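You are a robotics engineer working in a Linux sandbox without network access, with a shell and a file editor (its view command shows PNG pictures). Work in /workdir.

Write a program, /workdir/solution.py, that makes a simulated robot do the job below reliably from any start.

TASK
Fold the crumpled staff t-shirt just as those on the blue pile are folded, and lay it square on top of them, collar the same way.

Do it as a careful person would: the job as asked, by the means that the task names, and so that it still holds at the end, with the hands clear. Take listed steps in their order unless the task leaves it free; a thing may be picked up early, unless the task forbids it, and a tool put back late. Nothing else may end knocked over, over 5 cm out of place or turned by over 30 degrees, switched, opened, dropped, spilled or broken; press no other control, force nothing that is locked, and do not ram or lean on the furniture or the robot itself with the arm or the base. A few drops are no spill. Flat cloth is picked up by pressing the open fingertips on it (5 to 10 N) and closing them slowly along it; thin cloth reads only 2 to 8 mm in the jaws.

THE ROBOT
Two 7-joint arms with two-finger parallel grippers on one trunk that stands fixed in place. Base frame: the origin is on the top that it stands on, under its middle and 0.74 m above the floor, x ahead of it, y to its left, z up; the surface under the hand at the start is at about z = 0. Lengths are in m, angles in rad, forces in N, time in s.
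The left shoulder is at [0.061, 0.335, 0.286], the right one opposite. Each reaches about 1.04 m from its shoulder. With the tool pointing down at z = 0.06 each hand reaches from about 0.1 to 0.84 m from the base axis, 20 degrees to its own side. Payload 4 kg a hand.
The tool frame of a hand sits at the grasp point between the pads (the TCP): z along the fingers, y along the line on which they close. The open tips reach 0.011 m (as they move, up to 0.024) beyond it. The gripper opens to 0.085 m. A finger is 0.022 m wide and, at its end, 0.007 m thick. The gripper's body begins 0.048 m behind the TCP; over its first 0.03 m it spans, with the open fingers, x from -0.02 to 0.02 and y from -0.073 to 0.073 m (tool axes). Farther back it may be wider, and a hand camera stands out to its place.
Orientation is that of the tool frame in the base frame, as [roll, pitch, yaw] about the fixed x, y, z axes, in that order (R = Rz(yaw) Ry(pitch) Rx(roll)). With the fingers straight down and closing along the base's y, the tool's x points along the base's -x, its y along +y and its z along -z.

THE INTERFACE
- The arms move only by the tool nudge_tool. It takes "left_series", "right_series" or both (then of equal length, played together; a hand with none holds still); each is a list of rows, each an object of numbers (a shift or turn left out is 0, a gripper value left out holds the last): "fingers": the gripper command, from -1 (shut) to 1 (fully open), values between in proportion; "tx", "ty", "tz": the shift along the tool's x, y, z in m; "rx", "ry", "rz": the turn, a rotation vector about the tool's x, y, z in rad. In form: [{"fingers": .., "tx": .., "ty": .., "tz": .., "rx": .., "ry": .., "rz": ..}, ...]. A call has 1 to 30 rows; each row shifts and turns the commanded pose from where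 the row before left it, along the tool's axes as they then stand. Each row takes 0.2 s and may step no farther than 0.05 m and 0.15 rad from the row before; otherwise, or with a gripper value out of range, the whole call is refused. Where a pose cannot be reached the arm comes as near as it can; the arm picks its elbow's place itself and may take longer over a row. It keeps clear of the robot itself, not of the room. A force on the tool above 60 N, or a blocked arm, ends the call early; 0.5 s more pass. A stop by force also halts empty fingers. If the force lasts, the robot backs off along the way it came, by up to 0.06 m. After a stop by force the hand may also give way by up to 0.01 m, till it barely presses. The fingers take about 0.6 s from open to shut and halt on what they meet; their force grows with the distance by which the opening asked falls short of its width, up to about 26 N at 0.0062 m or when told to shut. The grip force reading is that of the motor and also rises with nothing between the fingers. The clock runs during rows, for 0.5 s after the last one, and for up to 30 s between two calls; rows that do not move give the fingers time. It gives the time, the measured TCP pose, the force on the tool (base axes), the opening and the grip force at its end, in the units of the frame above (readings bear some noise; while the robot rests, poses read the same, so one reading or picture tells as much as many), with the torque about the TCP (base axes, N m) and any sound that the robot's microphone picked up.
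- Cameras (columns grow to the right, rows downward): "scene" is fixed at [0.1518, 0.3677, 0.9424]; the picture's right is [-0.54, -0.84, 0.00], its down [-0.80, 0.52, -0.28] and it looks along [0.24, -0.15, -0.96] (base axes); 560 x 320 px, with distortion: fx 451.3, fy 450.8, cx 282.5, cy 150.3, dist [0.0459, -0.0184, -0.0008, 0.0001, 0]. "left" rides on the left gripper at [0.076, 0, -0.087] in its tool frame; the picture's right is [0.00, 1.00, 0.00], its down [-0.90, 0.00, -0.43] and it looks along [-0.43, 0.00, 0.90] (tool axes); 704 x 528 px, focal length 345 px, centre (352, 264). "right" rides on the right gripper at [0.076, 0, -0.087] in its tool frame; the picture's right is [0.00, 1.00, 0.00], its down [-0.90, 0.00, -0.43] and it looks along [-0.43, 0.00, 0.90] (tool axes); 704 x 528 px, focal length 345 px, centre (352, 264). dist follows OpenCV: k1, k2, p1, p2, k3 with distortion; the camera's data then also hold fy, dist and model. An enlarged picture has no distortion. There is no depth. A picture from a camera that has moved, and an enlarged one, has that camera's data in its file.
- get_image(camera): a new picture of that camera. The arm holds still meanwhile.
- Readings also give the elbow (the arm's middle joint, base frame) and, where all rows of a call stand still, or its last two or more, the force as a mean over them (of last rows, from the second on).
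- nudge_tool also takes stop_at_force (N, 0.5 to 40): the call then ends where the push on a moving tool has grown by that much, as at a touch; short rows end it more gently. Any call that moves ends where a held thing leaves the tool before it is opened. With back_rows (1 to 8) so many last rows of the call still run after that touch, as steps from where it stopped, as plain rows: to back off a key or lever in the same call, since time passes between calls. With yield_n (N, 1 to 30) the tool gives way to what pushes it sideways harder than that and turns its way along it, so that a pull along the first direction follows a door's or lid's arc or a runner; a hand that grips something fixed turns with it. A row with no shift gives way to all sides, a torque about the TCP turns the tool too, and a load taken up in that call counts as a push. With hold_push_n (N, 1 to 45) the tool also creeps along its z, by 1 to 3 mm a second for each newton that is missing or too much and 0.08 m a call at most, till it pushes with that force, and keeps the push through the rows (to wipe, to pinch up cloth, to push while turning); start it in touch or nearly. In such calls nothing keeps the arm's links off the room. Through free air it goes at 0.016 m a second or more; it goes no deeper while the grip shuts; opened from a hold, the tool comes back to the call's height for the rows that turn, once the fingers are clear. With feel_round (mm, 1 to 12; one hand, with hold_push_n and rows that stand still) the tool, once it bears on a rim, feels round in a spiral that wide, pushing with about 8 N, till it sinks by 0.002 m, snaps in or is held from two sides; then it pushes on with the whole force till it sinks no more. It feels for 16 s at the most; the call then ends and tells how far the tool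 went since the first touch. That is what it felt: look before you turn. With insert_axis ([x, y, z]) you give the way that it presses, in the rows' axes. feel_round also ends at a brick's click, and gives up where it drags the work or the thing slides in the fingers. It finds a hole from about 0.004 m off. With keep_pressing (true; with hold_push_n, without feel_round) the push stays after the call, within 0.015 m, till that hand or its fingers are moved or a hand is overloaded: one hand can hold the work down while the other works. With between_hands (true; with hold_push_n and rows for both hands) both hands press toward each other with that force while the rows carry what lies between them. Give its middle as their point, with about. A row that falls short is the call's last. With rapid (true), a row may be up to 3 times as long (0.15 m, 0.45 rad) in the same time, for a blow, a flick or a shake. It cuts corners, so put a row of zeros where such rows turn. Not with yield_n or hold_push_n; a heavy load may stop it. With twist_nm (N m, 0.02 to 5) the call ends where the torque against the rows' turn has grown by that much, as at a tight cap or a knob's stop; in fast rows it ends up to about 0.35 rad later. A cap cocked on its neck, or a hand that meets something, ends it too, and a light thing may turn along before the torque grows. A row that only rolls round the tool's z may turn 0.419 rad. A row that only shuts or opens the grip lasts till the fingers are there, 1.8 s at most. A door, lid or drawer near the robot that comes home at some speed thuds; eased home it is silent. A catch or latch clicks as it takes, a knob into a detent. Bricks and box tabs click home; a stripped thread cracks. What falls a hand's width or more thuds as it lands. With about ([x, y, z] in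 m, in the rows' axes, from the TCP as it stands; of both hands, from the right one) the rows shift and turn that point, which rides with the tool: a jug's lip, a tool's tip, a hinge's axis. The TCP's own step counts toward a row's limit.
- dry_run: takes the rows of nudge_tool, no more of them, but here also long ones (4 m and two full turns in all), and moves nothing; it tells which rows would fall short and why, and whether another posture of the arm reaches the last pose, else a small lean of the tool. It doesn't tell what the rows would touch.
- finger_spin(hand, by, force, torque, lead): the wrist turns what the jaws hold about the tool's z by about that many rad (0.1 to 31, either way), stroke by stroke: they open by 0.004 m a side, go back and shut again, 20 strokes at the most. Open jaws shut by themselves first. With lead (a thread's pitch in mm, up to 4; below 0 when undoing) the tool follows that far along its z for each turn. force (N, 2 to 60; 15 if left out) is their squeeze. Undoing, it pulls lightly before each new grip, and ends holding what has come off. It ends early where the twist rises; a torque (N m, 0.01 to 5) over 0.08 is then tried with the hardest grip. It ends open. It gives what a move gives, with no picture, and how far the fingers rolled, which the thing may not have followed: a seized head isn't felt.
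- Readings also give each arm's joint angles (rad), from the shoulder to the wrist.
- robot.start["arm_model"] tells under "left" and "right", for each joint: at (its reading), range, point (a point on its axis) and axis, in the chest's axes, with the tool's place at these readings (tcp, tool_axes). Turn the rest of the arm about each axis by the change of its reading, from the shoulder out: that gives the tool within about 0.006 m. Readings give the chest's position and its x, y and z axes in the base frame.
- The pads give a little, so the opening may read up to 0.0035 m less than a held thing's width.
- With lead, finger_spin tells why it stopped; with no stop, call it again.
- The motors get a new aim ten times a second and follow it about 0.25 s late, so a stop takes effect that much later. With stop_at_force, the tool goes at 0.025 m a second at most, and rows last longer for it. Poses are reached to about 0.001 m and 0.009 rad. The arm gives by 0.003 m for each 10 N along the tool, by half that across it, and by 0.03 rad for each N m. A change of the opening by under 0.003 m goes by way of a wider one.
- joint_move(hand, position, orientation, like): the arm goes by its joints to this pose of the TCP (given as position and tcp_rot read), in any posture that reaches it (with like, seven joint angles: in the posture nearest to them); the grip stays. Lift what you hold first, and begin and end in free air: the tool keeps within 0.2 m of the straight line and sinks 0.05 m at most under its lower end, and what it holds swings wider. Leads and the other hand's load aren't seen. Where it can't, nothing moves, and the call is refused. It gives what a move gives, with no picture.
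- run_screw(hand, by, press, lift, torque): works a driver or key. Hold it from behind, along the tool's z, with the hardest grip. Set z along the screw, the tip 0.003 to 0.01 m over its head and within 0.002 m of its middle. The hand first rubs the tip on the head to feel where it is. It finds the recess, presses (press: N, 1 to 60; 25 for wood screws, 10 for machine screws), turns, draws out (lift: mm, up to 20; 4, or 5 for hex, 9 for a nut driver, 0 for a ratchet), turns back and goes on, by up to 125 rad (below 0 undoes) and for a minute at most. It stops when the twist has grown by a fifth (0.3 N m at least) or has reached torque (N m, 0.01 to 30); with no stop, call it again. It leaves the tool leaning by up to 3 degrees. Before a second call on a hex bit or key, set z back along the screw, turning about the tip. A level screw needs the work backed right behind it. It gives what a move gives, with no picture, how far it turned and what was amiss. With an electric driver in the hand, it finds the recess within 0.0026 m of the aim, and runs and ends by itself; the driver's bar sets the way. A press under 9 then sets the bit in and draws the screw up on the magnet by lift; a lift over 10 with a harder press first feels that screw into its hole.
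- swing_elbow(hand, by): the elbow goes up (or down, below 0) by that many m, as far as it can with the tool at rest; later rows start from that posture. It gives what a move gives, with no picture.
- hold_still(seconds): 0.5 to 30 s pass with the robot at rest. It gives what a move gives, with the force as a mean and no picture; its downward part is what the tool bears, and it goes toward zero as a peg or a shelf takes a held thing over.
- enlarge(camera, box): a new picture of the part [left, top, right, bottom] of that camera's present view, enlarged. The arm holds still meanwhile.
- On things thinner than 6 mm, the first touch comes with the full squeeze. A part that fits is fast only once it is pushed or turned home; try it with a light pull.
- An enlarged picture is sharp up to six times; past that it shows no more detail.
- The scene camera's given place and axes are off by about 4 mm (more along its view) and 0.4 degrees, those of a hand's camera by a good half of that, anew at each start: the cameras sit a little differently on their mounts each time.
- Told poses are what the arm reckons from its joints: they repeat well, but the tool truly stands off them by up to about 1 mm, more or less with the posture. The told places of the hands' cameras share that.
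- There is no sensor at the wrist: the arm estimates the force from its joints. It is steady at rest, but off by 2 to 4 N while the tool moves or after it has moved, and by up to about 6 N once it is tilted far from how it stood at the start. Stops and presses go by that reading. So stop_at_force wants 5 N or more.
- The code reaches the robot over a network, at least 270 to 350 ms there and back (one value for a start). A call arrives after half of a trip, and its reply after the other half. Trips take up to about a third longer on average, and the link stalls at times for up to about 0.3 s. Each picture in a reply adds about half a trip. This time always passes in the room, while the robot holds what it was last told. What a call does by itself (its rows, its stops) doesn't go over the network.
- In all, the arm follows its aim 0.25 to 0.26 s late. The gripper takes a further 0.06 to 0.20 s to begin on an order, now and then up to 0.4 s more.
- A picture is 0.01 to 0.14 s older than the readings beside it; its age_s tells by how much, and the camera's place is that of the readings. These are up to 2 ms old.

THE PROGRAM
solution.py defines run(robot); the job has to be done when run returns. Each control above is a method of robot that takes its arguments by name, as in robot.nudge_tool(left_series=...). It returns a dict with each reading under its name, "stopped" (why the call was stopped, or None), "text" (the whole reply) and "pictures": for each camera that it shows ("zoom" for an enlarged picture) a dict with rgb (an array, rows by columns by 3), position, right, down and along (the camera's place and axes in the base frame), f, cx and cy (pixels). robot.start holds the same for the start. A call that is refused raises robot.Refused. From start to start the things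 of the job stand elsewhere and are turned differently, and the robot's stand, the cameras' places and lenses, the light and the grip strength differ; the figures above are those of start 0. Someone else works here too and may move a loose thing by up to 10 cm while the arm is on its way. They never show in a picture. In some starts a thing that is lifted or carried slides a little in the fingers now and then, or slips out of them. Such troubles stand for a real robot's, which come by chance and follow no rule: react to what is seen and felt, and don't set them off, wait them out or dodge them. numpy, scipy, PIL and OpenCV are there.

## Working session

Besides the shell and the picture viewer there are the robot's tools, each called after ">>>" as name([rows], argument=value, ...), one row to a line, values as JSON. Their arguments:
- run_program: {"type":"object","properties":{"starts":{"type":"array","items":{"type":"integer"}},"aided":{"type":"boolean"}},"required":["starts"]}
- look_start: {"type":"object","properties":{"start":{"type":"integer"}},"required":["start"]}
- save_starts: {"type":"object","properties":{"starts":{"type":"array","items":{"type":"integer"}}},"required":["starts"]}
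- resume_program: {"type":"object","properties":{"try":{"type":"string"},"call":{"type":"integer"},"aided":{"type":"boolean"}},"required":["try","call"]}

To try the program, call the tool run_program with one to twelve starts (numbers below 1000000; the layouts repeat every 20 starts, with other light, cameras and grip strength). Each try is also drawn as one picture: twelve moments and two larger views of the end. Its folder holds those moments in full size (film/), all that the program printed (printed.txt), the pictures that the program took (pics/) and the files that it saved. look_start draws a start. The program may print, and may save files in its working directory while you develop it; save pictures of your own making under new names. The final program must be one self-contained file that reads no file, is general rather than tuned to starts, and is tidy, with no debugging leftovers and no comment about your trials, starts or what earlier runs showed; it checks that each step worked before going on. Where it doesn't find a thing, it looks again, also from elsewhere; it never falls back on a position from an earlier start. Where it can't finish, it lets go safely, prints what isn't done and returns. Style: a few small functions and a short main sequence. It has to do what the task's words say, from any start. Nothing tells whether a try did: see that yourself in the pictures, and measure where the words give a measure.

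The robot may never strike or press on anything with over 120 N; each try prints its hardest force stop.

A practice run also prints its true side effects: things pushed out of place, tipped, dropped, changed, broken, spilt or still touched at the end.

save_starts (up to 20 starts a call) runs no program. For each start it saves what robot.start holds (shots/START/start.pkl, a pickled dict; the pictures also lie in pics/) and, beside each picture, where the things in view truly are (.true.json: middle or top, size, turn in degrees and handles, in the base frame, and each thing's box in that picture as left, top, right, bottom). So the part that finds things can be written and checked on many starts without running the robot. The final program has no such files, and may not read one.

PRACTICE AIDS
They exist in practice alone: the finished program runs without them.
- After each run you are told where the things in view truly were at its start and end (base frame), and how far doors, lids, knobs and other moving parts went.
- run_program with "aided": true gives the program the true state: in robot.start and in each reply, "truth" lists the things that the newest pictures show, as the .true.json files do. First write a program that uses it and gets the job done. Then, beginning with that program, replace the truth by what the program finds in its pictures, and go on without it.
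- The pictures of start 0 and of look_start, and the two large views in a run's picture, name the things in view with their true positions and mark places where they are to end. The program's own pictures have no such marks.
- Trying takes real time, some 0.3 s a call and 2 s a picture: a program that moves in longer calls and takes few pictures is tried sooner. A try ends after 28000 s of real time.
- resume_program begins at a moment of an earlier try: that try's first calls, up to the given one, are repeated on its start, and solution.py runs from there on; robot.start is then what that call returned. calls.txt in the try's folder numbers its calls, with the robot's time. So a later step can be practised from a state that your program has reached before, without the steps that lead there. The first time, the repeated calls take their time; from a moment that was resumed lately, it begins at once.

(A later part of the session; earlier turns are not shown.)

```bash
cd /workdir; cmp solution.py dev/clean.py && cmp solution.py dev/old/clean_047.py && echo same; wc solution.py; cat solution.py
```

```text
same
  762  4618 35858 solution.py
"""Fold the crumpled staff t-shirt like those on the blue pile and lay it square on top of them.

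The shirt is drawn round by a shoulder, turned face up, hung from one side and laid down so that
both sides fold under, folded across, drawn onto the pile and slid square. Lengths are in m and
angles in degrees; a heading is an angle about the base's z, counted from its x.
"""
from collections import namedtuple
from contextlib import suppress

import cv2
import numpy as np
from scipy import ndimage
from scipy.spatial.transform import Rotation

BOTH = ('left', 'right')
SHOULDER = {'left': np.array([0.061, 0.335, 0.286]), 'right': np.array([0.061, -0.335, 0.286])}
HAND_CAMERA = np.array([0.076, 0, -0.087])
WALLS = np.array([0.645, 0.945])    # x and y of the walls behind the table
CELL = 0.002                        # step of outlines and of maps of the table
NECK_WIDTH = 0.152                  # between the tips of the collar
STRIP_X, STRIP_Y = 0.32, 0.02       # where the shirt's near shoulder is laid when its sides are folded
TOLERANCE = 0.025                   # between the shirt's edges and the pile's

Pile = namedtuple('Pile', 'origin heading length width top logo pattern felt_top', defaults=[None])
Lie = namedtuple('Lie', 'fold corner aside overhang ridge')


class Setback(Exception):
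    """A step did not work out."""


# Geometry

def way(heading):
    return np.array([np.cos(np.radians(heading)), np.sin(np.radians(heading))])


def heading_of(v):
    return float(np.degrees(np.arctan2(v[1], v[0])))


def turned(heading):
    return np.column_stack([way(heading), way(heading + 90)])


def nearest_turn(heading, to, period=180):
    return (heading - to + period / 2) % period - period / 2 + to


def at_height(point, z):
    return np.array([point[0], point[1], z], float)


def distance(a, b):
    return np.linalg.norm(np.subtract(a, b), axis=-1)


def cross(a, b):
    return a[..., 0] * b[..., 1] - a[..., 1] * b[..., 0]


def on_pile(pile, u, v):
    """The point u from the pile's folded edge toward its collar and v to the left of its middle."""
    return pile.origin + np.stack([u, v], -1) @ turned(pile.heading).T


def tool(camera, tilt=0.0, toward=None):
    """Fingers down with the camera toward a heading, the tips then tilted toward it or another."""
    axis = at_height(way((camera if toward is None else toward) - 90), 0)
    down = Rotation.from_euler('xz', [180, camera], degrees=True)
    return (Rotation.from_rotvec(np.radians(tilt) * axis) * down).as_matrix()


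def wrist_from_shoulder(hand, place, pose):
    return place - 0.31 * pose[:, 2] - SHOULDER[hand]


def upright(hand, point, camera, least=0):
    """The least tilted tool that reaches a point of the table with its camera clear of the walls."""
    tcp = at_height(point, 0.03)
    for tilt in range(least, 55, 2):
        pose = tool(camera, tilt)
        clear = ((tcp + pose @ HAND_CAMERA)[:2] < WALLS - 0.036).all()
        if clear and np.linalg.norm(wrist_from_shoulder(hand, tcp, pose)) < 0.715:
            return pose
    raise Setback('the place to take hold of is out of reach')


def touch_height(pose):
    """Height of the TCP over a surface that the fingertips touch."""
    return 0.003 - 0.0235 * pose[2, 2] + 0.011 * abs(pose[2, 0])


def views_over(centre):
    return [(at_height(centre + [ahead, -0.057], 0.39), tool(90, 12)) for ahead in (0, 0.1)]


PARK = ((0.46, -0.08, 0.3), tool(35))
TABLE_VIEWS = [((0.48, 0.32, 0.46), tool(0, 3)), ((0.48, 0.44, 0.44), tool(0, 3)), ((0.44, 0.24, 0.4), tool(0, 12))]


# Pictures

def project(picture, points, z):
    d = np.concatenate([points, np.full(points.shape[:-1] + (1,), z)], -1) - picture['position']
    flat = np.stack([d @ picture['right'], d @ picture['down']], -1) / np.maximum(d @ picture['along'], 1e-6)[..., None]
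    return (flat * picture['f'] + [picture['cx'] - 0.5, picture['cy'] - 0.5]).astype(np.float32)


def to_table(picture, pixels, z):
    flat = (pixels + 0.5 - [picture['cx'], picture['cy']]) / picture['f']
    rays = picture['along'] + flat[:, :1] * picture['right'] + flat[:, 1:] * picture['down']
    return (picture['position'] + rays * (z - picture['position'][2]) / np.minimum(rays[:, 2:], -1e-6))[:, :2]


def grid(origin, heading, us, vs):
    return origin + np.stack(np.meshgrid(us, vs, indexing='ij'), -1) @ turned(heading).T


def square(centre, heading, half):
    ticks = np.arange(-round(half / CELL), round(half / CELL) + 1) * CELL
    return grid(centre, heading, ticks, ticks)


def sample(picture, image, points, z):
    """The values that an image of the picture's size has at points of the plane z."""
    return cv2.remap(image.astype(np.float32), project(picture, points, z), None, cv2.INTER_LINEAR)


def colours(picture):
    """Red, green and blue, each relative to the pale table."""
    rgb = cv2.GaussianBlur(picture['rgb'].astype(np.float32), (0, 0), 0.8) + 1
    top, low = rgb.max(2), rgb.min(2)
    pale = (top - low < 0.3 * top) & (top > np.median(top)) & (top < 250)
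    white = np.median(rgb[pale], axis=0) if pale.sum() > 500 else top.max()
    return np.moveaxis(rgb / white, 2, 0)


def blue_mask(picture):
    r, g, b = colours(picture)
    blue = ((b - r) / (r + g + b + 0.05) > 0.14) & (b - g > 0.25 * (b - r))
    return cv2.morphologyEx(blue.astype(np.uint8), cv2.MORPH_OPEN, np.ones((2, 2), np.uint8))


def contours(mask):
    found = cv2.findContours(mask, cv2.RETR_EXTERNAL, cv2.CHAIN_APPROX_NONE)[0]
    return [c for c in found if cv2.contourArea(c) > 1500]


def cloth_mask(picture):
    """The blue cloth together with what is printed on it."""
    blue = blue_mask(picture)
    return cv2.drawContours(np.zeros_like(blue), contours(blue), -1, 1, -1)


def ink_image(picture):
    """How much print each pixel shows, from 0 to 1."""
    r, _, b = colours(picture)
    cloth = cv2.erode(cloth_mask(picture), np.ones((7, 7), np.uint8)) > 0
    if not cloth.any():
        return np.zeros_like(r)
    plain = np.median((r / b)[cloth])
    return np.clip((r / b - plain - 0.12) / (0.75 - plain), 0, 1) * (cloth & (r > 1.3 * np.median(r[cloth])))


def ink_map(picture, points, z):
    return cv2.GaussianBlur(sample(picture, ink_image(picture), points, z), (0, 0), 2.0)


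def ink_nearby(picture, points, z):
    return sample(picture, ndimage.maximum_filter(ink_image(picture), 9), points, z)


def middle_of_ink(picture, points, z):
    ink = ink_map(picture, points, z)
    if ink.sum() < 50:
        raise Setback('no printed shirt is in view')
    return np.tensordot(ink, points, 2) / ink.sum()


def find_logo(picture, z, pattern, centre, half):
    """Place and heading of the chest print near a point, and how well it matches, from 0 to 1."""
    points = square(centre, 0, half)
    ink, size = ink_map(picture, points, z), len(pattern)

    def match(heading):
        turn = cv2.getRotationMatrix2D((size // 2, size // 2), float(heading), 1)
        score = cv2.matchTemplate(ink, cv2.warpAffine(pattern, turn, pattern.shape), cv2.TM_CCORR)
        return score.max(), heading, np.unravel_index(score.argmax(), score.shape)

    rough = max(match(heading) for heading in range(-180, 180, 6))[1]
    score, heading, (i, j) = max(match(rough + d) for d in np.arange(-4, 4.1, 0.5))
    norm = np.linalg.norm(ink[i:i + size, j:j + size]) * np.linalg.norm(pattern) + 1e-6
    return points[i + size // 2, j + size // 2], heading, score / norm


def has_moved(before, now, point, z):
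    """Whether the cloth round a point lies otherwise in one picture than in another."""
    points = square(point, 0, 0.06)
    clear = [sample(p, colours(p).max(0) > 0.25, points, z) > 0.99 for p in (before, now)]
    cloth = [sample(p, cloth_mask(p), points, z)[clear[0] & clear[1]] > 0.5 for p in (before, now)]
    return len(cloth[0]) > 500 and np.mean(cloth[0] != cloth[1]) > 0.35


# Outlines

def area(outline):
    return cross(outline, np.roll(outline, -1, 0)).sum() / 2


def outlines(picture, z, pile=None):
    """Evenly spaced, anticlockwise outlines of the blue things on the plane z, leaving out a pile."""
    mask, found = blue_mask(picture), []
    if pile:
        box = on_pile(pile, np.array([-0.03, -0.03, 1, 1]) * pile.length, np.array([-1, 1, 1, -1]) * 0.53 * pile.width)
        pixels = np.vstack([project(picture, box, height) for height in (0, pile.top)])
        cv2.fillConvexPoly(mask, cv2.convexHull(pixels.clip(-5000, 5000).astype(np.int32)), 0)
    for contour in contours(mask):
        line = to_table(picture, ndimage.gaussian_filter1d(contour[:, 0].astype(float), 1.0, axis=0, mode='wrap'), z)
        if np.abs(line).max() < 2:
            line = np.vstack([line, line[:1]])[::1 if area(line) > 0 else -1]
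            run = np.r_[0, np.cumsum(distance(line[1:], line[:-1]))]
            found.append(np.column_stack([np.interp(np.arange(0, run[-1], CELL), run, axis) for axis in line.T]))
    if not found:
        raise Setback('no blue cloth is in view')
    return found


def outline_at(picture, z, point):
    return min(outlines(picture, z), key=lambda line: distance(line.mean(0), point))


def shirt_outline(picture, pile, z=0.008):
    outline = max(outlines(picture, z, pile), key=area)
    if area(outline) < 0.04:
        raise Setback('the shirt is not in view')
    return outline


def turning(outline, span=7):
    back, ahead = outline - np.roll(outline, span, 0), np.roll(outline, -span, 0) - outline
    return np.degrees(np.arctan2(cross(back, ahead), (back * ahead).sum(1)))


def corners(outline, least):
    turn = turning(outline)
    return np.flatnonzero((turn > least) & (turn == ndimage.maximum_filter1d(turn, 15, mode='wrap')))


def inward(outline, k, span=8):
    return way(heading_of(outline[(k + span) % len(outline)] - outline[k - span]) + 90)


def walk(outline, k, sense, reach, sharp=90):
    """The index that lies `reach` from k along an outline, or a sharp corner before that."""
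    turn, n = turning(outline, 6), len(outline)
    for step in range(1, n):
        m = (k + sense * step) % n
        if distance(outline[m], outline[k]) >= reach or (step > 12 and turn[m] > max(sharp, turn[(m + sense) % n])):
            break
    return m


# Finding the pile

def spot_pile(picture):
    """Roughly where the pile is: it is the blue thing that shows the most print."""
    centres = [(outline.min(0) + outline.max(0)) / 2 for outline in outlines(picture, 0.04)]
    if len(centres) < 2:
        raise Setback('the pile is not in view')
    return max(centres, key=lambda centre: ink_map(picture, square(centre, 0, 0.1), 0.04).sum())


def measure_pile(picture, other, centre):
    """Height, edges and print of the pile, from two pictures taken over it. Its collar end is the narrower."""
    points = square(centre, 0, 0.14)
    low, high = (middle_of_ink(picture, points, z) - middle_of_ink(other, points, z) for z in (0.02, 0.06))
    top = 0.02 + 0.04 * (low @ (low - high)) / ((low - high) @ (low - high))
    outline = outline_at(picture, top, centre)
    middle, size, heading = cv2.minAreaRect(outline.astype(np.float32))
    if not (0.01 < top < 0.15 and area(outline) > 0.85 * size[0] * size[1]):
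        raise Setback('the pile is not clearly in view')
    heading += 90 * (size[1] > size[0])
    u, v = ((outline - middle) @ turned(heading)).T
    if np.ptp(v[u > u.max() - 0.01]) > np.ptp(v[u < u.min() + 0.01]):
        heading += 180
    logo = middle_of_ink(picture, points, top)
    pattern = ink_map(picture, square(logo, heading, 0.1), top)
    return Pile(middle - way(heading) * max(size) / 2, heading, max(size), min(size), top, logo, pattern)


def find_pile_again(picture, pile):
    logo, heading, match = find_logo(picture, pile.top, pile.pattern, pile.logo, 0.24)
    if match < 0.8:
        raise Setback('the pile is not in view')
    origin = logo + turned(heading - pile.heading) @ (pile.origin - pile.logo)
    return pile._replace(origin=origin, heading=heading, logo=logo)


def pile_views(pile):
    return views_over(on_pile(pile, pile.length / 2, 0))


# Finding the parts of the shirt

def neck_misfit(outline, i, j):
    """How unlike a neckline the outline is between two corners."""
    arc = outline[np.arange(i, i + (j - i) % len(outline) + 1) % len(outline)]
    chord = distance(arc[0], arc[-1])
    if not (0.11 < chord < 0.19 and len(arc) < 110):
        return np.inf
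    along = (arc[-1] - arc[0]) / chord
    t, depth = (arc - arc[0]) @ along / chord, cross(along, arc - arc[0])
    bow = np.clip(4 * t * (1 - t), 0, None) ** 0.8
    sag = bow @ depth / (bow @ bow)
    blunt = np.clip(70 - turning(outline)[[i, j]], 0, None) / 20
    errors = np.r_[(chord - NECK_WIDTH) / 0.015, (sag - 0.023) / 0.008, blunt]
    return errors @ errors + np.mean(((depth - sag * bow) / 0.002) ** 2)


def find_neck(picture, pile, shoulder=None):
    """The shirt's outline and the indices of the two tips of its collar, near a shoulder if that is known."""
    outline = shirt_outline(picture, pile)
    tips = [k for k in corners(outline, 12) if shoulder is None or distance(outline[k], shoulder) < 0.3]
    misfit, i, j = min(((neck_misfit(outline, i, j), i, j) for i in tips for j in tips), default=(np.inf, 0, 0))
    if misfit > 20:
        raise Setback('the collar is not in view')
    return outline, i, j


def near_tip(outline, laid):
    """The index of the collar's tip that was laid at a point, and whether it shows as a corner."""
    off = distance(outline, laid)
    tips = [k for k in corners(outline, 50) if off[k] < 0.055]
    return min(tips, key=lambda k: off[k], default=off.argmin()), bool(tips)


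def find_side_grips(picture, pile, laid):
    """Where the near side is to fold, on the shirt lying face up: a (point, heading inward) at shoulder and hem."""
    outline = shirt_outline(picture, pile)
    if find_logo(picture, 0.012, pile.pattern, outline.mean(0), 0.25)[2] < 0.5:
        raise Setback('the front of the shirt is not in view')
    tip, _ = near_tip(outline, laid)
    seam = outline[walk(outline, tip, -1, 0.064)]
    down = heading_of(way(heading_of(seam - outline[tip]) - 68) + way(75))
    k = walk(outline, np.argmax(outline @ way(115)), -1, 0.095)
    shoulder, hem = seam + 0.02 * way(down), outline[k] + 0.022 * inward(outline, k)
    if hem[0] > 0.57 or hem[1] - shoulder[1] < 0.2:
        raise Setback('the hem is not in view')
    return (shoulder, down), (hem, heading_of(inward(outline, k, 12)))


def find_fold_line(picture, pile):
    """Where to hold the strip, at its near and far side, so that its hem end comes under its collar end."""
    x, y = shirt_outline(picture, pile, 0.012).T
    line, margin = y.min() + pile.length + 0.008, 0.025
    shoulder, middle, hem = (x[abs(y - at) < 0.015] for at in (y.min() + 0.08, line, y.min() + 0.6))
    if len(hem) == 0 or abs(np.ptp(middle) - pile.width + 0.02) > 0.05:
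        raise Setback('the sides are not folded under')
    slant = np.clip((hem.min() - shoulder.min() - 0.015) / 0.52, -0.07, 0.07) * np.ptp(middle) / 2
< truncated lines 364-475 >
...           self.note(self.call('nudge_tool', **series, **options), steps)
            if self.reply['stopped']:
                raise Setback(self.reply['stopped'])
        for hand in steps:
            if distance(self.place[hand], steps[hand][-1][0]) > 0.05:
                raise Setback(f'the {hand} hand did not get there')

    def carry(self, stride, *pairs):
        """Moves both hands, with the cloth in them, through pairs of waypoints."""
        left, right = zip(*pairs)
        self.move(stride, left=left, right=right)
        self.check_hold(BOTH)

    def repose(self, hand, place, pose):
        """Goes to a pose by the joints, ending with the elbow up and the wrist untwisted."""
        swing = float(np.radians(heading_of(wrist_from_shoulder(hand, place, pose))))
        like = [-swing if hand == 'left' else swing, 0.3, 0, 1.6, 0, 1.2, 0]
        orientation = Rotation.from_matrix(pose).as_euler('xyz').tolist()
        self.note(self.call('joint_move', hand=hand, position=list(place), orientation=orientation, like=like), [hand])


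def look(arms, views, find, *args):
    """Looks with the left hand from one view after another until `find` makes out what it is after."""
    if distance(arms.place['right'], PARK[0]) > 0.02:
        arms.move(right=[arms.off('right', [0, 0, 0.06]), PARK])
    for place, pose in views:
        arms.move(left=[arms.off('left', [0, 0, 0.06 * (arms.place['left'][2] < 0.25)]), (place, pose, 1)])
        arms.seen = arms.picture('left')
        try:
            return find(arms.seen, *args)
        except Setback as setback:
            trouble = setback
    raise trouble


def press(arms, hands):
    """Presses the fingertips on what lies under them; returns the push that this reads as."""
    push = arms.reading_of(6.5, hands)
    for _ in range(8):
        arms.move(push=push, **{hand: [arms.off(hand, 0)] * 3 for hand in hands})
        if min(map(arms.push, hands)) > push - 2:
            break
    return push


def press_and_shut(arms, hands):
    """Presses the open fingertips on the cloth and shuts them slowly along it."""
    push = press(arms, hands)
    for series in (0, -1 / 3), (-2 / 3, -1):
        arms.move(push=push, **{hand: [arms.off(hand, 0, fingers) for fingers in series] for hand in hands})


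def pinch(arms, floor=0.0, thick=0.0026, **grips):
    """Pinches up the cloth at each hand's (point, pose, heading inward), and further in if it gets too little."""
    hands = list(grips)
    for further in (0, 0.005, 0.012):
        down = {hand: (at_height(point + further * way(onward), floor + touch_height(pose) - 0.002)
                       - 0.006 * pose[:, 2], pose) for hand, (point, pose, onward) in grips.items() if hand in hands}
        if further:
            arms.move(**{hand: [arms.off(hand, 0, 0)] for hand in hands})
        above = [0, 0, 0.03 if further else 0.1]
        arms.move(**{hand: [(place + above, pose, 0)] for hand, (place, pose) in down.items()})
        if not further and has_moved(arms.seen, arms.picture('left'), grips['left'][0], floor + 0.01):
            raise Setback('the shirt has moved')
        arms.move(**{hand: [(place, pose, 0)] for hand, (place, pose) in down.items()})
        press_and_shut(arms, hands)
        hands = [hand for hand in hands if not arms.holds(hand, thick)]
        if not hands:
            break
    arms.check_hold(grips)


def draw_taut(arms):
    """Draws the left hand away from the right until the cloth between them pulls; returns how far apart they are."""
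    pulls = []
    for step in [0] + [0.01] * 8:
        arms.move(left=[arms.off('left', [0, step, 0])] * 4)
        pulls.append(arms.reply['right_force'][1])
        if pulls[-1] > min(pulls) + 1.7:
            break
    return arms.place['left'][1] - arms.place['right'][1]


def slip_out(arms, hand, fingers):
    """Waypoints that open a hand a little and draw it back from the cloth along its fingers."""
    return [arms.off(hand, 0, fingers), arms.off(hand, [0, 0, 0.02] - 0.05 * arms.pose[hand][:, 2], -0.3)]


def feel_pile(arms, pile):
    """Feels for the height of the pile, which pictures give only roughly."""
    pose = tool(90, 15, 135)
    over = at_height(on_pile(pile, 0.065, 0.04 - pile.width / 2), pile.top + 0.013 + touch_height(pose))
    arms.move(left=[(over + [0, 0, 0.06], pose, -1), (over, pose)])
    press(arms, ['left'])
    felt = arms.place['left'][2] - touch_height(pose)
    arms.move(left=[(over + [0, 0, 0.2], tool(90, 12))])
    if abs(felt - pile.top) > 0.018:
        raise Setback('the pile is not felt where it is seen')
    return pile._replace(felt_top=felt)


def slide(arms, pile, pose, place, shift):
    """Strokes the shirt on the pile briefly and lightly with shut fingers; place and shift are in the pile's axes."""
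    over = at_height(on_pile(pile, *place), pile.felt_top + 0.013 + touch_height(pose))
    arms.move(left=[(over + [0, 0, 0.06], pose, -1)] + [(over, pose)] * 3)
    along = at_height(turned(pile.heading) @ shift, 0)
    stroke = [f * along for f in (0, 0, 0, 0, 0, 0.5, 1)] + [along - 0.044 * pose[:, 2]]
    arms.move(push=arms.reading_of(3, ['left']), left=[arms.off('left', step) for step in stroke])


def let_go(arms):
    """Lowers whatever the hands hold, opens them and lifts them clear."""
    with suppress(Setback):
        arms.note(arms.call('hold_still', seconds=0.5), BOTH)
        holding = [hand for hand in BOTH if arms.holds(hand)]
        if holding:
            arms.move(**{hand: [arms.off(hand, [0, 0, min(0, 0.11 - arms.place[hand][2])])] for hand in holding})
    with suppress(Setback):
        rise = {hand: [0, 0, max(0, 0.2 - arms.place[hand][2])] for hand in BOTH}
        arms.move(**{hand: [arms.off(hand, 0, -0.4)] * 2 + [arms.off(hand, rise[hand])] for hand in BOTH})


# The steps of the job

def survey_pile(arms):
    """Finds and measures the pile, which is the pattern for the fold."""
    arms.repose('right', *PARK)
    arms.repose('left', *TABLE_VIEWS[1])
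    centre = look(arms, TABLE_VIEWS[1::-1], spot_pile)
    over, beside = views_over(centre)
    return feel_pile(arms, look(arms, [over], measure_pile, look(arms, [beside], dict), centre))


def bring_round(arms, pile):
    """Draws the shirt by its far shoulder until both hands reach the collar; returns where that shoulder lies."""
    arms.repose('left', *TABLE_VIEWS[1])
    outline, i, j = look(arms, TABLE_VIEWS[1:] + TABLE_VIEWS[:1], find_neck, pile)
    heading = heading_of(outline[i] - outline[j]) + 26
    point = outline[walk(outline, i, -1, 0.07, 45)] + turned(heading) @ [-0.022, -0.008]
    pose, end = upright('left', point, heading, 16), upright('left', (0.55, 0), heading - 50, 10)
    pinch(arms, left=(point, pose, heading + 180))
    arms.move(0.035, left=[(at_height(point - 0.012, 0.08), pose), ((0.55, 0.05, 0.06), end),
                           ((0.55, 0.03, touch_height(end) + 0.006), end)])
    arms.check_hold(['left'])
    arms.move(left=[arms.off('left', 0, -0.2)])
    return arms.place['left'][:2]


def turn_over(arms, pile, shoulder):
    """Lifts the shirt by its shoulders and lays it down face up; returns where the near collar tip was laid."""
    outline, i, j = look(arms, TABLE_VIEWS, find_neck, pile, shoulder)
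    k = walk(outline, j, 1, 0.125, 80)
    left, left_heading = outline[k] + 0.005 * inward(outline, k), heading_of(-inward(outline, k, 12))
    right_heading = heading_of(outline[j] - outline[i]) - 115
    right = outline[i] + turned(right_heading) @ [-0.018, -0.04]
    arms.repose('right', *PARK)
    pinch(arms, left=(left, upright('left', left, left_heading), left_heading + 180),
          right=(right, upright('right', right, right_heading), right_heading + 180))

    def pair(point, heading, z, left_tilt, right_tilt, rise=0.015):
        return ((at_height(point + distance(left, right) * way(heading + 90), z), tool(heading, left_tilt)),
                (at_height(point, z + rise), tool(heading, right_tilt)))

    arms.carry(0.045, pair(right - [0.02, 0], 5, 0.12, 15, 15, 0.005), pair((0.52, 0.15), 15, 0.4, 25, 45))
    arms.carry(0.045, pair((0.55, 0.25), 25, 0.69, 40, 85), pair((0.58, 0.35), 42, 0.7, 38, 90))
    arms.carry(0.04, pair((0.58, 0.35), 45, 0.66, 32, 88), pair((0.55, 0.14), 58, 0.42, 15, 75),
               pair((0.575, 0.26), 58, 0.25, -5, 65, 0.01))
    arms.carry(0.028, pair((0.574, 0.17), 66, 0.15, 12, 62, 0), pair((0.573, 0.09), 74, 0.045, 40, 60, 0),
               pair((0.572, 0.06), 74, 0.032, 45, 58, 0))
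    laid, back = arms.place['left'][:2] + 0.128 * way(-44), at_height(-0.03 * way(72), 0.005)
    arms.move(**{hand: [arms.off(hand, 0, -0.1), arms.off(hand, back), (arms.place[hand] + back + [0, 0, 0.09], pose)]
                 for hand, pose in zip(BOTH, (tool(40, 10), tool(60, 40)))})
    return laid


def unroll_collar(arms, pile, laid):
    """Brushes the collar outward if its edge has rolled in."""
    _, shows = near_tip(look(arms, TABLE_VIEWS, shirt_outline, pile), laid)
    if not shows:
        pose = tool(74)
        start, end = (at_height(laid + turned(74) @ [u, 0.027], touch_height(pose) + 0.003) for u in (0.083, -0.015))
        arms.repose('right', *PARK)
        arms.move(right=[(start + [0, 0, 0.05], pose, 0), (start, pose)])
        arms.move(0.02, right=[(end, pose), (end + [0, 0, 0.04], pose)])


def fold_sides(arms, pile, laid):
    """Hangs the shirt from its near fold line and lays it down so that both sides fold under into a strip."""
    (shoulder, down), (hem, up) = look(arms, TABLE_VIEWS, find_side_grips, pile, laid)
    arms.repose('right', *PARK)
    pinch(arms, left=(hem, tool(nearest_turn(up, 60)), up), right=(shoulder, tool(nearest_turn(down, 70)), down))

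    def pair(span, left, right, left_tilt, right_tilt, toward, ease=0):
        return (((left[0], STRIP_Y + span - 0.002 * ease, left[1]), tool(90, left_tilt, 0)),
                ((right[0], STRIP_Y + 0.006 * ease, right[1]), tool(90, right_tilt, toward)))

    arms.carry(0.045, [arms.off(hand, [0, 0, 0.06]) for hand in BOTH],
               pair(0.52, (0.42, 0.3), (0.42, 0.3), 15, 20, 40), pair(0.56, (0.42, 0.57), (0.42, 0.57), 32, 45, 40))
    span = draw_taut(arms)
    xl, xr, wl, wr = STRIP_X + 0.016, STRIP_X, pile.width - 0.02, pile.width - 0.007
    arms.carry(0.035, pair(span, (xl + 0.045, wl + 0.265), (xr + 0.06, wr + 0.265), 28, 40, 40),
               pair(span, (xl + wl - 0.02, wl), (xr + wr - 0.02, wr), 35, 35, 20))
    arms.carry(0.035, pair(span, (xl + 0.02, 0.075), (xr + 0.02, 0.055), 25, 25, 0, 0.6),
               pair(span, (xl, 0.065), (xr, 0.045), 25, 25, 0, 1.5))
    arms.move(**{hand: [arms.off(hand, 0, -0.4), arms.off(hand, [-0.02, 0, 0.03])] for hand in BOTH})


def fold_across(arms, pile):
    """Lifts the strip at its fold line so that the hem folds under, and leaves it in the left hand by the pile."""
    near, far = look(arms, TABLE_VIEWS, find_fold_line, pile)
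    (x, y), span, tilt = near, distance(near, far), 20 + 400 * max(0, far[0] - 0.56)
    arms.repose('right', *PARK)
    arms.repose('left', (0.48, 0.4, 0.35), tool(0, 10))
    pinch(arms, 0.004, 0.0031, left=(far, tool(0, tilt), 180), right=(near, upright('right', near, 30, 10), 0))

    def pair(point, heading, z):
        left = tool(heading, tilt + 3 - min(heading, 40) / 4, heading - np.interp(point[1], [0.1, 0.4], [30, 0]))
        lean = np.interp(point[1], [0.28, 0.4, 0.56], [15, 22, 50])
        right = tool(max(heading, 15), lean, min(75 + 0.6 * heading, 92))
        return (at_height(point + span * way(heading), z), left), (at_height(point, z), right)

    arms.carry(0.035, pair((x, y - 0.03), 0, 0.07), pair((x, y - 0.16), 0, 0.225), pair((x, y - 0.25), 0, 0.225))
    arms.carry(0.035, pair((x, 0.28), 0, 0.225), pair((x, 0.38), 0, 0.225), pair((x, 0.55), 0, 0.085))
    arms.carry(0.025, pair((x - 0.06, 0.55), 12, 0.085), pair((0.228, 0.55), 36, 0.085), pair((0.225, 0.55), 42, 0.085))
    away = [((0.35, 0.42, 0.15), tool(60, 35, 90), 1), ((0.44, 0.2, 0.3), tool(50, 20)), PARK]
    arms.move(right=slip_out(arms, 'right', -0.4) + away)


def draw_onto_pile(arms, pile):
    """Draws the folded shirt by the corner in the left hand onto the pile, along a bow that swings it into line."""
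    start, goal = arms.place['left'][:2], on_pile(pile, 0.018, pile.width / 2 - 0.031)
    bow = 0.056 * way(heading_of(goal - start) - 90)
    arms.move(0.025, left=[(at_height(start + f * (goal - start) + 4 * f * (1 - f) * bow, pile.felt_top + 0.059),
                            tool(42 + 48 * f, 15 + 31 * f * f, 42 + 58 * f)) for f in np.linspace(0, 1, 8)[1:]])
    arms.check_hold(['left'])
    above = (at_height(on_pile(pile, 0.09, 0), pile.top + 0.18), tool(90, 15), 1)
    arms.move(left=slip_out(arms, 'left', -0.5) + [above])


def fold_onto_pile(arms, pile):
    fold_across(arms, pile)
    draw_onto_pile(arms, pile)


def square_up(arms, pile):
    """Slides the shirt into line with the pile and draws out any ridge, as long as that makes nothing worse."""
    lie = look(arms, pile_views(pile), measure_lie, pile)
    limit = lie.overhang + 0.005
    for _ in range(5):
        if lie.overhang > limit:
            break
        if lie.fold < -0.018:
            slide(arms, pile, tool(90, 15), (lie.fold + 0.25, 0), (-lie.fold, 0))
        elif lie.aside > (max(lie.fold, 0) if lie.ridge > 2 else 0.017):
            far_shoulder = (lie.fold + 0.28, pile.width / 2 - 0.05 - lie.aside)
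            slide(arms, pile, tool(120, 32), far_shoulder, (0.003, 0.018))
        elif lie.fold > (-0.005 if lie.ridge > 2 else 0.011):
            near_corner = (lie.fold + 0.045, max(lie.corner + 0.035, 0.025 - pile.width / 2))
            slide(arms, pile, tool(90, 15, 135), near_corner, (-np.clip(lie.fold, 0.012, 0.06), 0))
        else:
            break
        lie = look(arms, pile_views(pile), measure_lie, pile)
    return lie


def persist(arms, step, *args):
    """Does a step, and after a setback lets go and does it again from a new look."""
    for _ in range(3):
        try:
            return step(arms, *args)
        except Setback as setback:
            trouble = f"{step.__name__.replace('_', ' ')}: {setback}"
            let_go(arms)
    raise Setback(trouble)


def run(robot):
    arms = Arms(robot)
    try:
        pile = persist(arms, survey_pile)
        shoulder = persist(arms, bring_round, pile)
        collar_tip = persist(arms, turn_over, pile, shoulder)
        persist(arms, unroll_collar, pile, collar_tip)
        persist(arms, fold_sides, pile, collar_tip)
        pile = persist(arms, look, pile_views(pile), find_pile_again, pile)
        persist(arms, fold_onto_pile, pile)
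        lie = persist(arms, square_up, pile)
        if max(abs(lie.fold), lie.overhang) > TOLERANCE:
            raise Setback('its edges are out of line')
    except Setback as setback:
        print(f'Not done: the shirt does not lie neatly folded on the pile ({setback}).')
```

```bash
cd /workdir; sed -n 360,480p solution.py; ls dev | head -100; ls; ls -d */047* 2>/dev/null
```

```text
    slant = np.clip((hem.min() - shoulder.min() - 0.015) / 0.52, -0.07, 0.07) * np.ptp(middle) / 2
    return np.array([middle.min() + margin, line + slant]), np.array([middle.max() - margin, line - slant])


def folded_edge(picture, pile, v):
    """How far inside the pile's folded edge that of the shirt on top of it lies, at v from the middle."""
    us, z = np.arange(-0.06, 0.085, 0.001), pile.top + 0.01
    points = grid(pile.origin, pile.heading, us, v + np.arange(-0.03, 0.03, 0.001))
    depth = np.cumsum(sample(picture, cloth_mask(picture), points, z) > 0.5, 0)
    outer = us[np.argmax(depth > 0, 0)].mean()
    light = np.log(sample(picture, picture['rgb'][..., 1:].sum(2), points, z) + 10)
    step = ndimage.gaussian_filter(light, (0.8, 2), order=(1, 0)) * (depth > 4) * (ink_nearby(picture, points, z) < 0.1)
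    step = np.clip(step - ndimage.median_filter(step, (15, 1)), -0.01, 0.02)
    i, j = np.indices(step.shape)
    lines = np.max([ndimage.map_coordinates(step, [i + slope * (j - j.mean()), j], order=1).mean(1)
                    for slope in np.arange(-0.35, 0.15, 0.02)], 0)
    sharp = np.flatnonzero((lines > 0.0135) & (lines == ndimage.maximum_filter1d(lines, 9)))
    return us[sharp[0]] if len(sharp) and outer > -0.008 else outer


def ridge(picture, pile):
    """How strongly the top of the pile is streaked from its far folded corner to its near shoulder."""
    points = grid(pile.origin, pile.heading, np.arange(0.04, 0.25, CELL), np.arange(-0.11, 0.11, CELL))
    plain = 1.0 * (ink_nearby(picture, points, pile.top + 0.02) < 0.03)
    light = np.log(sample(picture, colours(picture)[2], points, pile.top + 0.02) + 0.02)
    du, dv = np.gradient(ndimage.gaussian_filter(light * plain, 1.5) / (ndimage.gaussian_filter(plain, 1.5) + 1e-4))
    return 1e4 * np.mean((du * dv)[ndimage.minimum_filter(plain, 5) > 0])


def measure_lie(picture, pile):
    """How the shirt lies on the pile.

    `fold` and `corner` are the u and v of its near folded corner, `aside` is how far its near side
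    stands over the pile's, and `overhang` the most that any edge clear of the wall does.
    """
    u, v = ((outline_at(picture, pile.top + 0.01, pile.logo) - pile.origin) @ turned(pile.heading)).T
    fold = folded_edge(picture, pile, 0.05 - pile.width / 2)
    side = [v[abs(u - fold - along) < 0.01].min(initial=0) for along in np.arange(0.03, 0.3, 0.02)]
    overhang = max(-u.min(), u.max() - pile.length, -v.min() - pile.width / 2)
    return Lie(fold, side[0], -np.median(side[6:]) - pile.width / 2, overhang, ridge(picture, pile))


# Motion

class Arms:
    """Moves the hands through waypoints (place, pose[, fingers]) given in the base frame."""

    def __init__(self, robot):
        self.robot, self.place, self.pose, self.seen = robot, {}, {}, None
        self.note(robot.start, BOTH)

    def note(self, reply, hands):
        self.reply = reply
        for hand in hands:
            self.place[hand] = np.array(reply[hand + '_position'], float)
            self.pose[hand] = Rotation.from_euler('xyz', reply[hand + '_tcp_rot']).as_matrix()

    def call(self, control, **arguments):
        try:
            return getattr(self.robot, control)(**arguments)
        except self.robot.Refused as refusal:
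            raise Setback(str(refusal)) from refusal

    def picture(self, hand):
        return self.call('get_image', camera=hand)['pictures'][hand]

    def holds(self, hand, thick=0.0007):
        return thick < self.reply[hand + '_opening'] < 0.015

    def check_hold(self, hands):
        for hand in hands:
            if not self.holds(hand):
                raise Setback(f'the {hand} hand holds no cloth')

    def push(self, hand):
        return -np.dot(self.reply[hand + '_force'], self.pose[hand][:, 2])

    def reading_of(self, force, hands):
        """What a push of this force will read as, given what the hands read before they bear on anything."""
        return force + float(np.clip(np.mean([self.push(hand) for hand in hands]), 0, 3))

    def off(self, hand, shift, *fingers):
        """The waypoint that lies `shift` from where a hand is now."""
        return (self.place[hand] + shift, self.pose[hand], *fingers)

    def rows(self, hand, steps):
        place, pose, rows = self.place[hand], self.pose[hand], []
        for to, turn, *fingers in steps:
            values = [*pose.T @ (to - place), *Rotation.from_matrix(pose.T @ turn).as_rotvec(), *fingers]
            rows.append(dict(zip(('tx', 'ty', 'tz', 'rx', 'ry', 'rz', 'fingers'), map(float, values))))
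            place, pose = to, turn
        return rows

    def divide(self, routes, stride):
        """Cuts the hands' routes into as many steps for one as for the other, none longer than the stride."""
        steps = {hand: [self.off(hand, 0)] for hand in routes}
        for goals in zip(*routes.values()):
            starts = [steps[hand][-1][:2] for hand in routes]
            shifts = [goal[0] - place for goal, (place, _) in zip(goals, starts)]
            turns = [Rotation.from_matrix(goal[1] @ pose.T).as_rotvec() for goal, (_, pose) in zip(goals, starts)]
            n = max(1, int(np.ceil(max(distance(shifts, 0).max(), distance(turns, 0).max() / 3.1) / stride)))
            for hand, goal, (place, pose), shift, turn in zip(routes, goals, starts, shifts, turns):
                steps[hand] += [(place + f * shift, Rotation.from_rotvec(f * turn).as_matrix() @ pose, *goal[2:])
                                for f in np.arange(1, n + 1) / n]
        return {hand: steps[hand][1:] for hand in routes}

    def move(self, stride=0.045, push=None, **routes):
        """Takes each hand through its waypoints, if asked pressing with a force all the way."""
        steps, options = self.divide(routes, stride), {'hold_push_n': push} if push else {}
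        n = max(map(len, steps.values()))
        for part in np.array_split(range(n), -(-n // 18)):
            series = {hand + '_series': self.rows(hand, [steps[hand][i] for i in part]) for hand in steps}
            self.note(self.call('nudge_tool', **series, **options), steps)
            if self.reply['stopped']:
                raise Setback(self.reply['stopped'])
        for hand in steps:
            if distance(self.place[hand], steps[hand][-1][0]) > 0.05:
                raise Setback(f'the {hand} hand did not get there')

    def carry(self, stride, *pairs):
        """Moves both hands, with the cloth in them, through pairs of waypoints."""
all_left.png
all_right.png
all_scene.png
both.sh
clean.py
common.py
devtail.py
e1.py
e2.py
e3.py
e4.py
e5.py
ev.py
final.py
kin.py
ld.py
lib.py
m.py
mk.sh
mkres.py
mkun.py
mkvars.py
mock.py
mock2.py
o.png
o1.png
o2.png
old
ov1.py
ov2.py
ov3.py
rep.sh
replay.py
rt.py
s12.py
s345.py
sh.py
t.py
t10.py
t11.py
t12.py
t13.py
t14.py
t15.py
t16.py
t17.py
t18.py
t19.py
t2.py
t20.py
t21.py
t22.py
t23.py
t4.py
t5.py
t6.py
t7.py
t8.py
t9.py
tail2.py
tp.py
tv.py
vars.py
vis.py
viz.py
x1.py
dev
pics
runs
shots
solution.py
start0
runs/047_start143
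runs/047_start144
runs/047_start145
runs/047_start146
runs/047_start147
runs/047_start148
runs/047_start149
runs/047_start150
runs/047_start151
runs/047_start152
runs/047_start153
runs/047_start154
```

```bash
cd /workdir; cat runs/047_start151/calls.txt | cut -c1-220 | sed -n 1,200p | head -90; ls runs/047_start151; cat dev/tail2.py | head -60; cat dev/t23.py
```

```text
1 7.3 s joint_move
2 16.2 s joint_move
3 17.6 s nudge_tool
4 18.0 s get_image
5 22.6 s nudge_tool
6 22.9 s get_image
7 24.7 s nudge_tool
8 25.1 s get_image
9 29.3 s nudge_tool
10 30.7 s nudge_tool
11 32.2 s nudge_tool
12 33.6 s nudge_tool
13 35.5 s nudge_tool
14 38.7 s joint_move
15 40.5 s nudge_tool
16 40.9 s get_image
17 43.7 s nudge_tool
18 44.1 s get_image
19 46.2 s nudge_tool
20 47.6 s nudge_tool
21 49.1 s nudge_tool
22 50.8 s nudge_tool
23 52.8 s nudge_tool
24 56.5 s nudge_tool
25 57.8 s nudge_tool
26 61.3 s nudge_tool
27 61.6 s get_image
28 62.9 s joint_move
29 65.5 s nudge_tool
30 66.0 s get_image
31 67.9 s nudge_tool
32 69.3 s nudge_tool
33 70.8 s nudge_tool
34 72.5 s nudge_tool
35 78.9 s nudge_tool
36 82.0 s nudge_tool
37 84.9 s nudge_tool
38 89.4 s nudge_tool
39 93.3 s nudge_tool
40 96.8 s nudge_tool
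41 99.5 s nudge_tool
42 103.1 s nudge_tool
43 103.5 s get_image
44 104.9 s nudge_tool
45 105.3 s get_image
46 126.7 s joint_move
47 130.1 s nudge_tool
48 130.5 s get_image
49 132.6 s nudge_tool
50 134.0 s nudge_tool
51 135.5 s nudge_tool
52 137.4 s nudge_tool
53 143.9 s nudge_tool
54 147.8 s nudge_tool
55 149.8 s nudge_tool
56 151.4 s nudge_tool
57 153.1 s nudge_tool
58 154.7 s nudge_tool
59 158.8 s nudge_tool
60 161.8 s nudge_tool
61 164.2 s nudge_tool
62 167.0 s nudge_tool
63 169.7 s nudge_tool
64 170.1 s get_image
65 174.6 s nudge_tool
66 174.9 s get_image
67 176.6 s joint_move
68 179.9 s joint_move
69 183.0 s nudge_tool
70 183.3 s get_image
71 185.3 s nudge_tool
72 186.8 s nudge_tool
73 188.2 s nudge_tool
74 189.6 s nudge_tool
75 191.5 s nudge_tool
76 197.9 s nudge_tool
77 202.1 s nudge_tool
78 206.9 s nudge_tool
79 210.6 s nudge_tool
80 215.0 s nudge_tool
81 218.0 s nudge_tool
82 221.2 s nudge_tool
83 225.0 s nudge_tool
84 228.0 s nudge_tool
85 230.2 s nudge_tool
86 230.6 s get_image
87 234.2 s nudge_tool
88 236.6 s nudge_tool
89 239.2 s nudge_tool
90 239.5 s get_image
calls.txt
film
film.png
p_v0_left.pkl
p_v1_left.pkl
p_v2_left.pkl
p_v2a_left.pkl
p_v3_left.pkl
p_v4_left.pkl
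p_v4b_left.pkl
p_vp_left.pkl
p_vs_left.pkl
p_vsb_left.pkl
p_vsc_left.pkl
pics
printed.txt
solution.py


# ---- development only ----
import pickle, time, sys
T0 = time.time(); LOG = open('log.txt', 'w')
np.set_printoptions(precision=4, suppress=True, legacy='1.25')
def log(*a): print(*[round(float(x), 4) if isinstance(x, (float, np.floating)) else x for x in a], file=LOG, flush=True)
def callers():
    f, out = sys._getframe(2), []
    while f: out.append(f.f_code.co_name); f = f.f_back
    return out
_note, _run, _lie, _let_go, COUNT = Arms.note, run, measure_lie, let_go, {}
def note(s, r, hands):
    _note(s, r, hands); c = [n for n in callers() if n not in ('move', 'carry', 'press_and_shut', 'persist', 'run', '<dictcomp>')][:2]
    log(f"  [{'/'.join(c)}] real {time.time() - T0:.0f} t {r['t']}", *[f"| {h[0]} {r[h + '_position']} F {r[h + '_force']} o {r[h + '_opening']} q {np.round(r[h + '_joint angles'], 1).tolist()}" for h in hands], r.get('stopped') or '')
def picture(s, hand='left'):
    c = callers(); r = s.robot.get_image(camera=hand); pic = r['pictures'][hand]
    step = next((n for n in c if n in TAGS), 'again'); tag = ('h' if 'pinch' in c else 'v') + TAGS.get(step, 'p')
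    COUNT[tag] = COUNT.get(tag, -1) + 1; tag += 'abcdefghijklmnop'[COUNT[tag]] if COUNT[tag] else ''
    pickle.dump(dict(pic=pic, truth=r.get('truth')), open(f'p_{tag}_{hand}.pkl', 'wb')); log('  pic', tag)
    return pic
def measure_lie(picture, pile):
    lie = _lie(picture, pile); log('top', np.array(lie), 'over'); return lie
def let_go(arms):
    log('SETBACK', sys.exc_info()[1]); _let_go(arms)
TAGS = dict(survey_pile='s', bring_round='0', turn_over='1', fold_sides='2', fold_onto_pile='3', square_up='4')
Arms.note, Arms.picture = note, picture
import sys,pickle,glob,re,numpy as np
from clean import *
Y=dict(zip([117,118,119,121,122,123,124,125,126,127,128,129,130,131,132,134,135,136,137,138,139,141,142,143,144,145,146,147,148,149,150,151,152,153,154],
[.799,.802,.796,.816,.791,.818,.805,.815,.791,.806,.812,.782,.81,.807,.807,.786,.8,.799,.818,.801,.797,.812,.796,.813,.795,.794,.793,.811,.815,.8,.799,.823,.801,.803,.816]))
R=[]
for d in sorted(glob.glob('/workdir/runs/039_start*')+glob.glob('/workdir/runs/04[27]_start*')):
    s=int(d.split('start')[1])
    if s not in Y: continue
    g=lambda t:pickle.load(open(glob.glob(f'{d}/p_{t}_*.pkl')[0],'rb'))['pic']
    pile=measure_pile(g('vsc'),g('vsb'),spot_pile(g('vs')))
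    p3=g('v3'); x,y=shirt_outline(p3,pile,0.012).T; y0=y.min()
    near=np.array([x[abs(y-y0-a)<.015].min() for a in (.08,.2,.362,.5,.6)]); far=np.array([x[abs(y-y0-a)<.015].max() for a in (.08,.2,.362,.5,.6)])
    pile=find_pile_again(g('vp'),pile); c=on_pile(pile,0.018,pile.width/2)[1]
    C=[l.split() for l in open(d+'/calls.txt') if l[0].isdigit()]; t=[float(w[1]) for w in C]; names=[w[-1] for w in C]
    k=[i for i,n in enumerate(names) if n=='get_image']; gaps=np.diff(k); j=k[int(np.argmax([g_ if 40<a<75 else 0 for g_,a in zip(gaps,k)]))]
    dt=np.round(np.diff(t[j:j+22]),1)
    R.append([Y[s],*(far-near),near[2]-(near[0]+near[4])/2,c,pile.heading])
    print(s,Y[s],'w',np.round((far-near)*1000).astype(int),'bow %.0f'%(1000*R[-1][6]),'edge %.4f'%c,dt.tolist() if s>142 else '')
R=np.array(R); print(np.round(np.corrcoef(R.T)[0],2)); print(R.mean(0),R.std(0))
for cols in ([3],[3,7],[2,3,4,7],[3,6,7]):
    A=np.c_[R[:,cols]-R[:,cols].mean(0),np.ones(len(R))]; w=np.linalg.lstsq(A,R[:,0],rcond=None)[0]; print(cols,np.round(w,3),np.std(R[:,0]-A@w).round(4))
```

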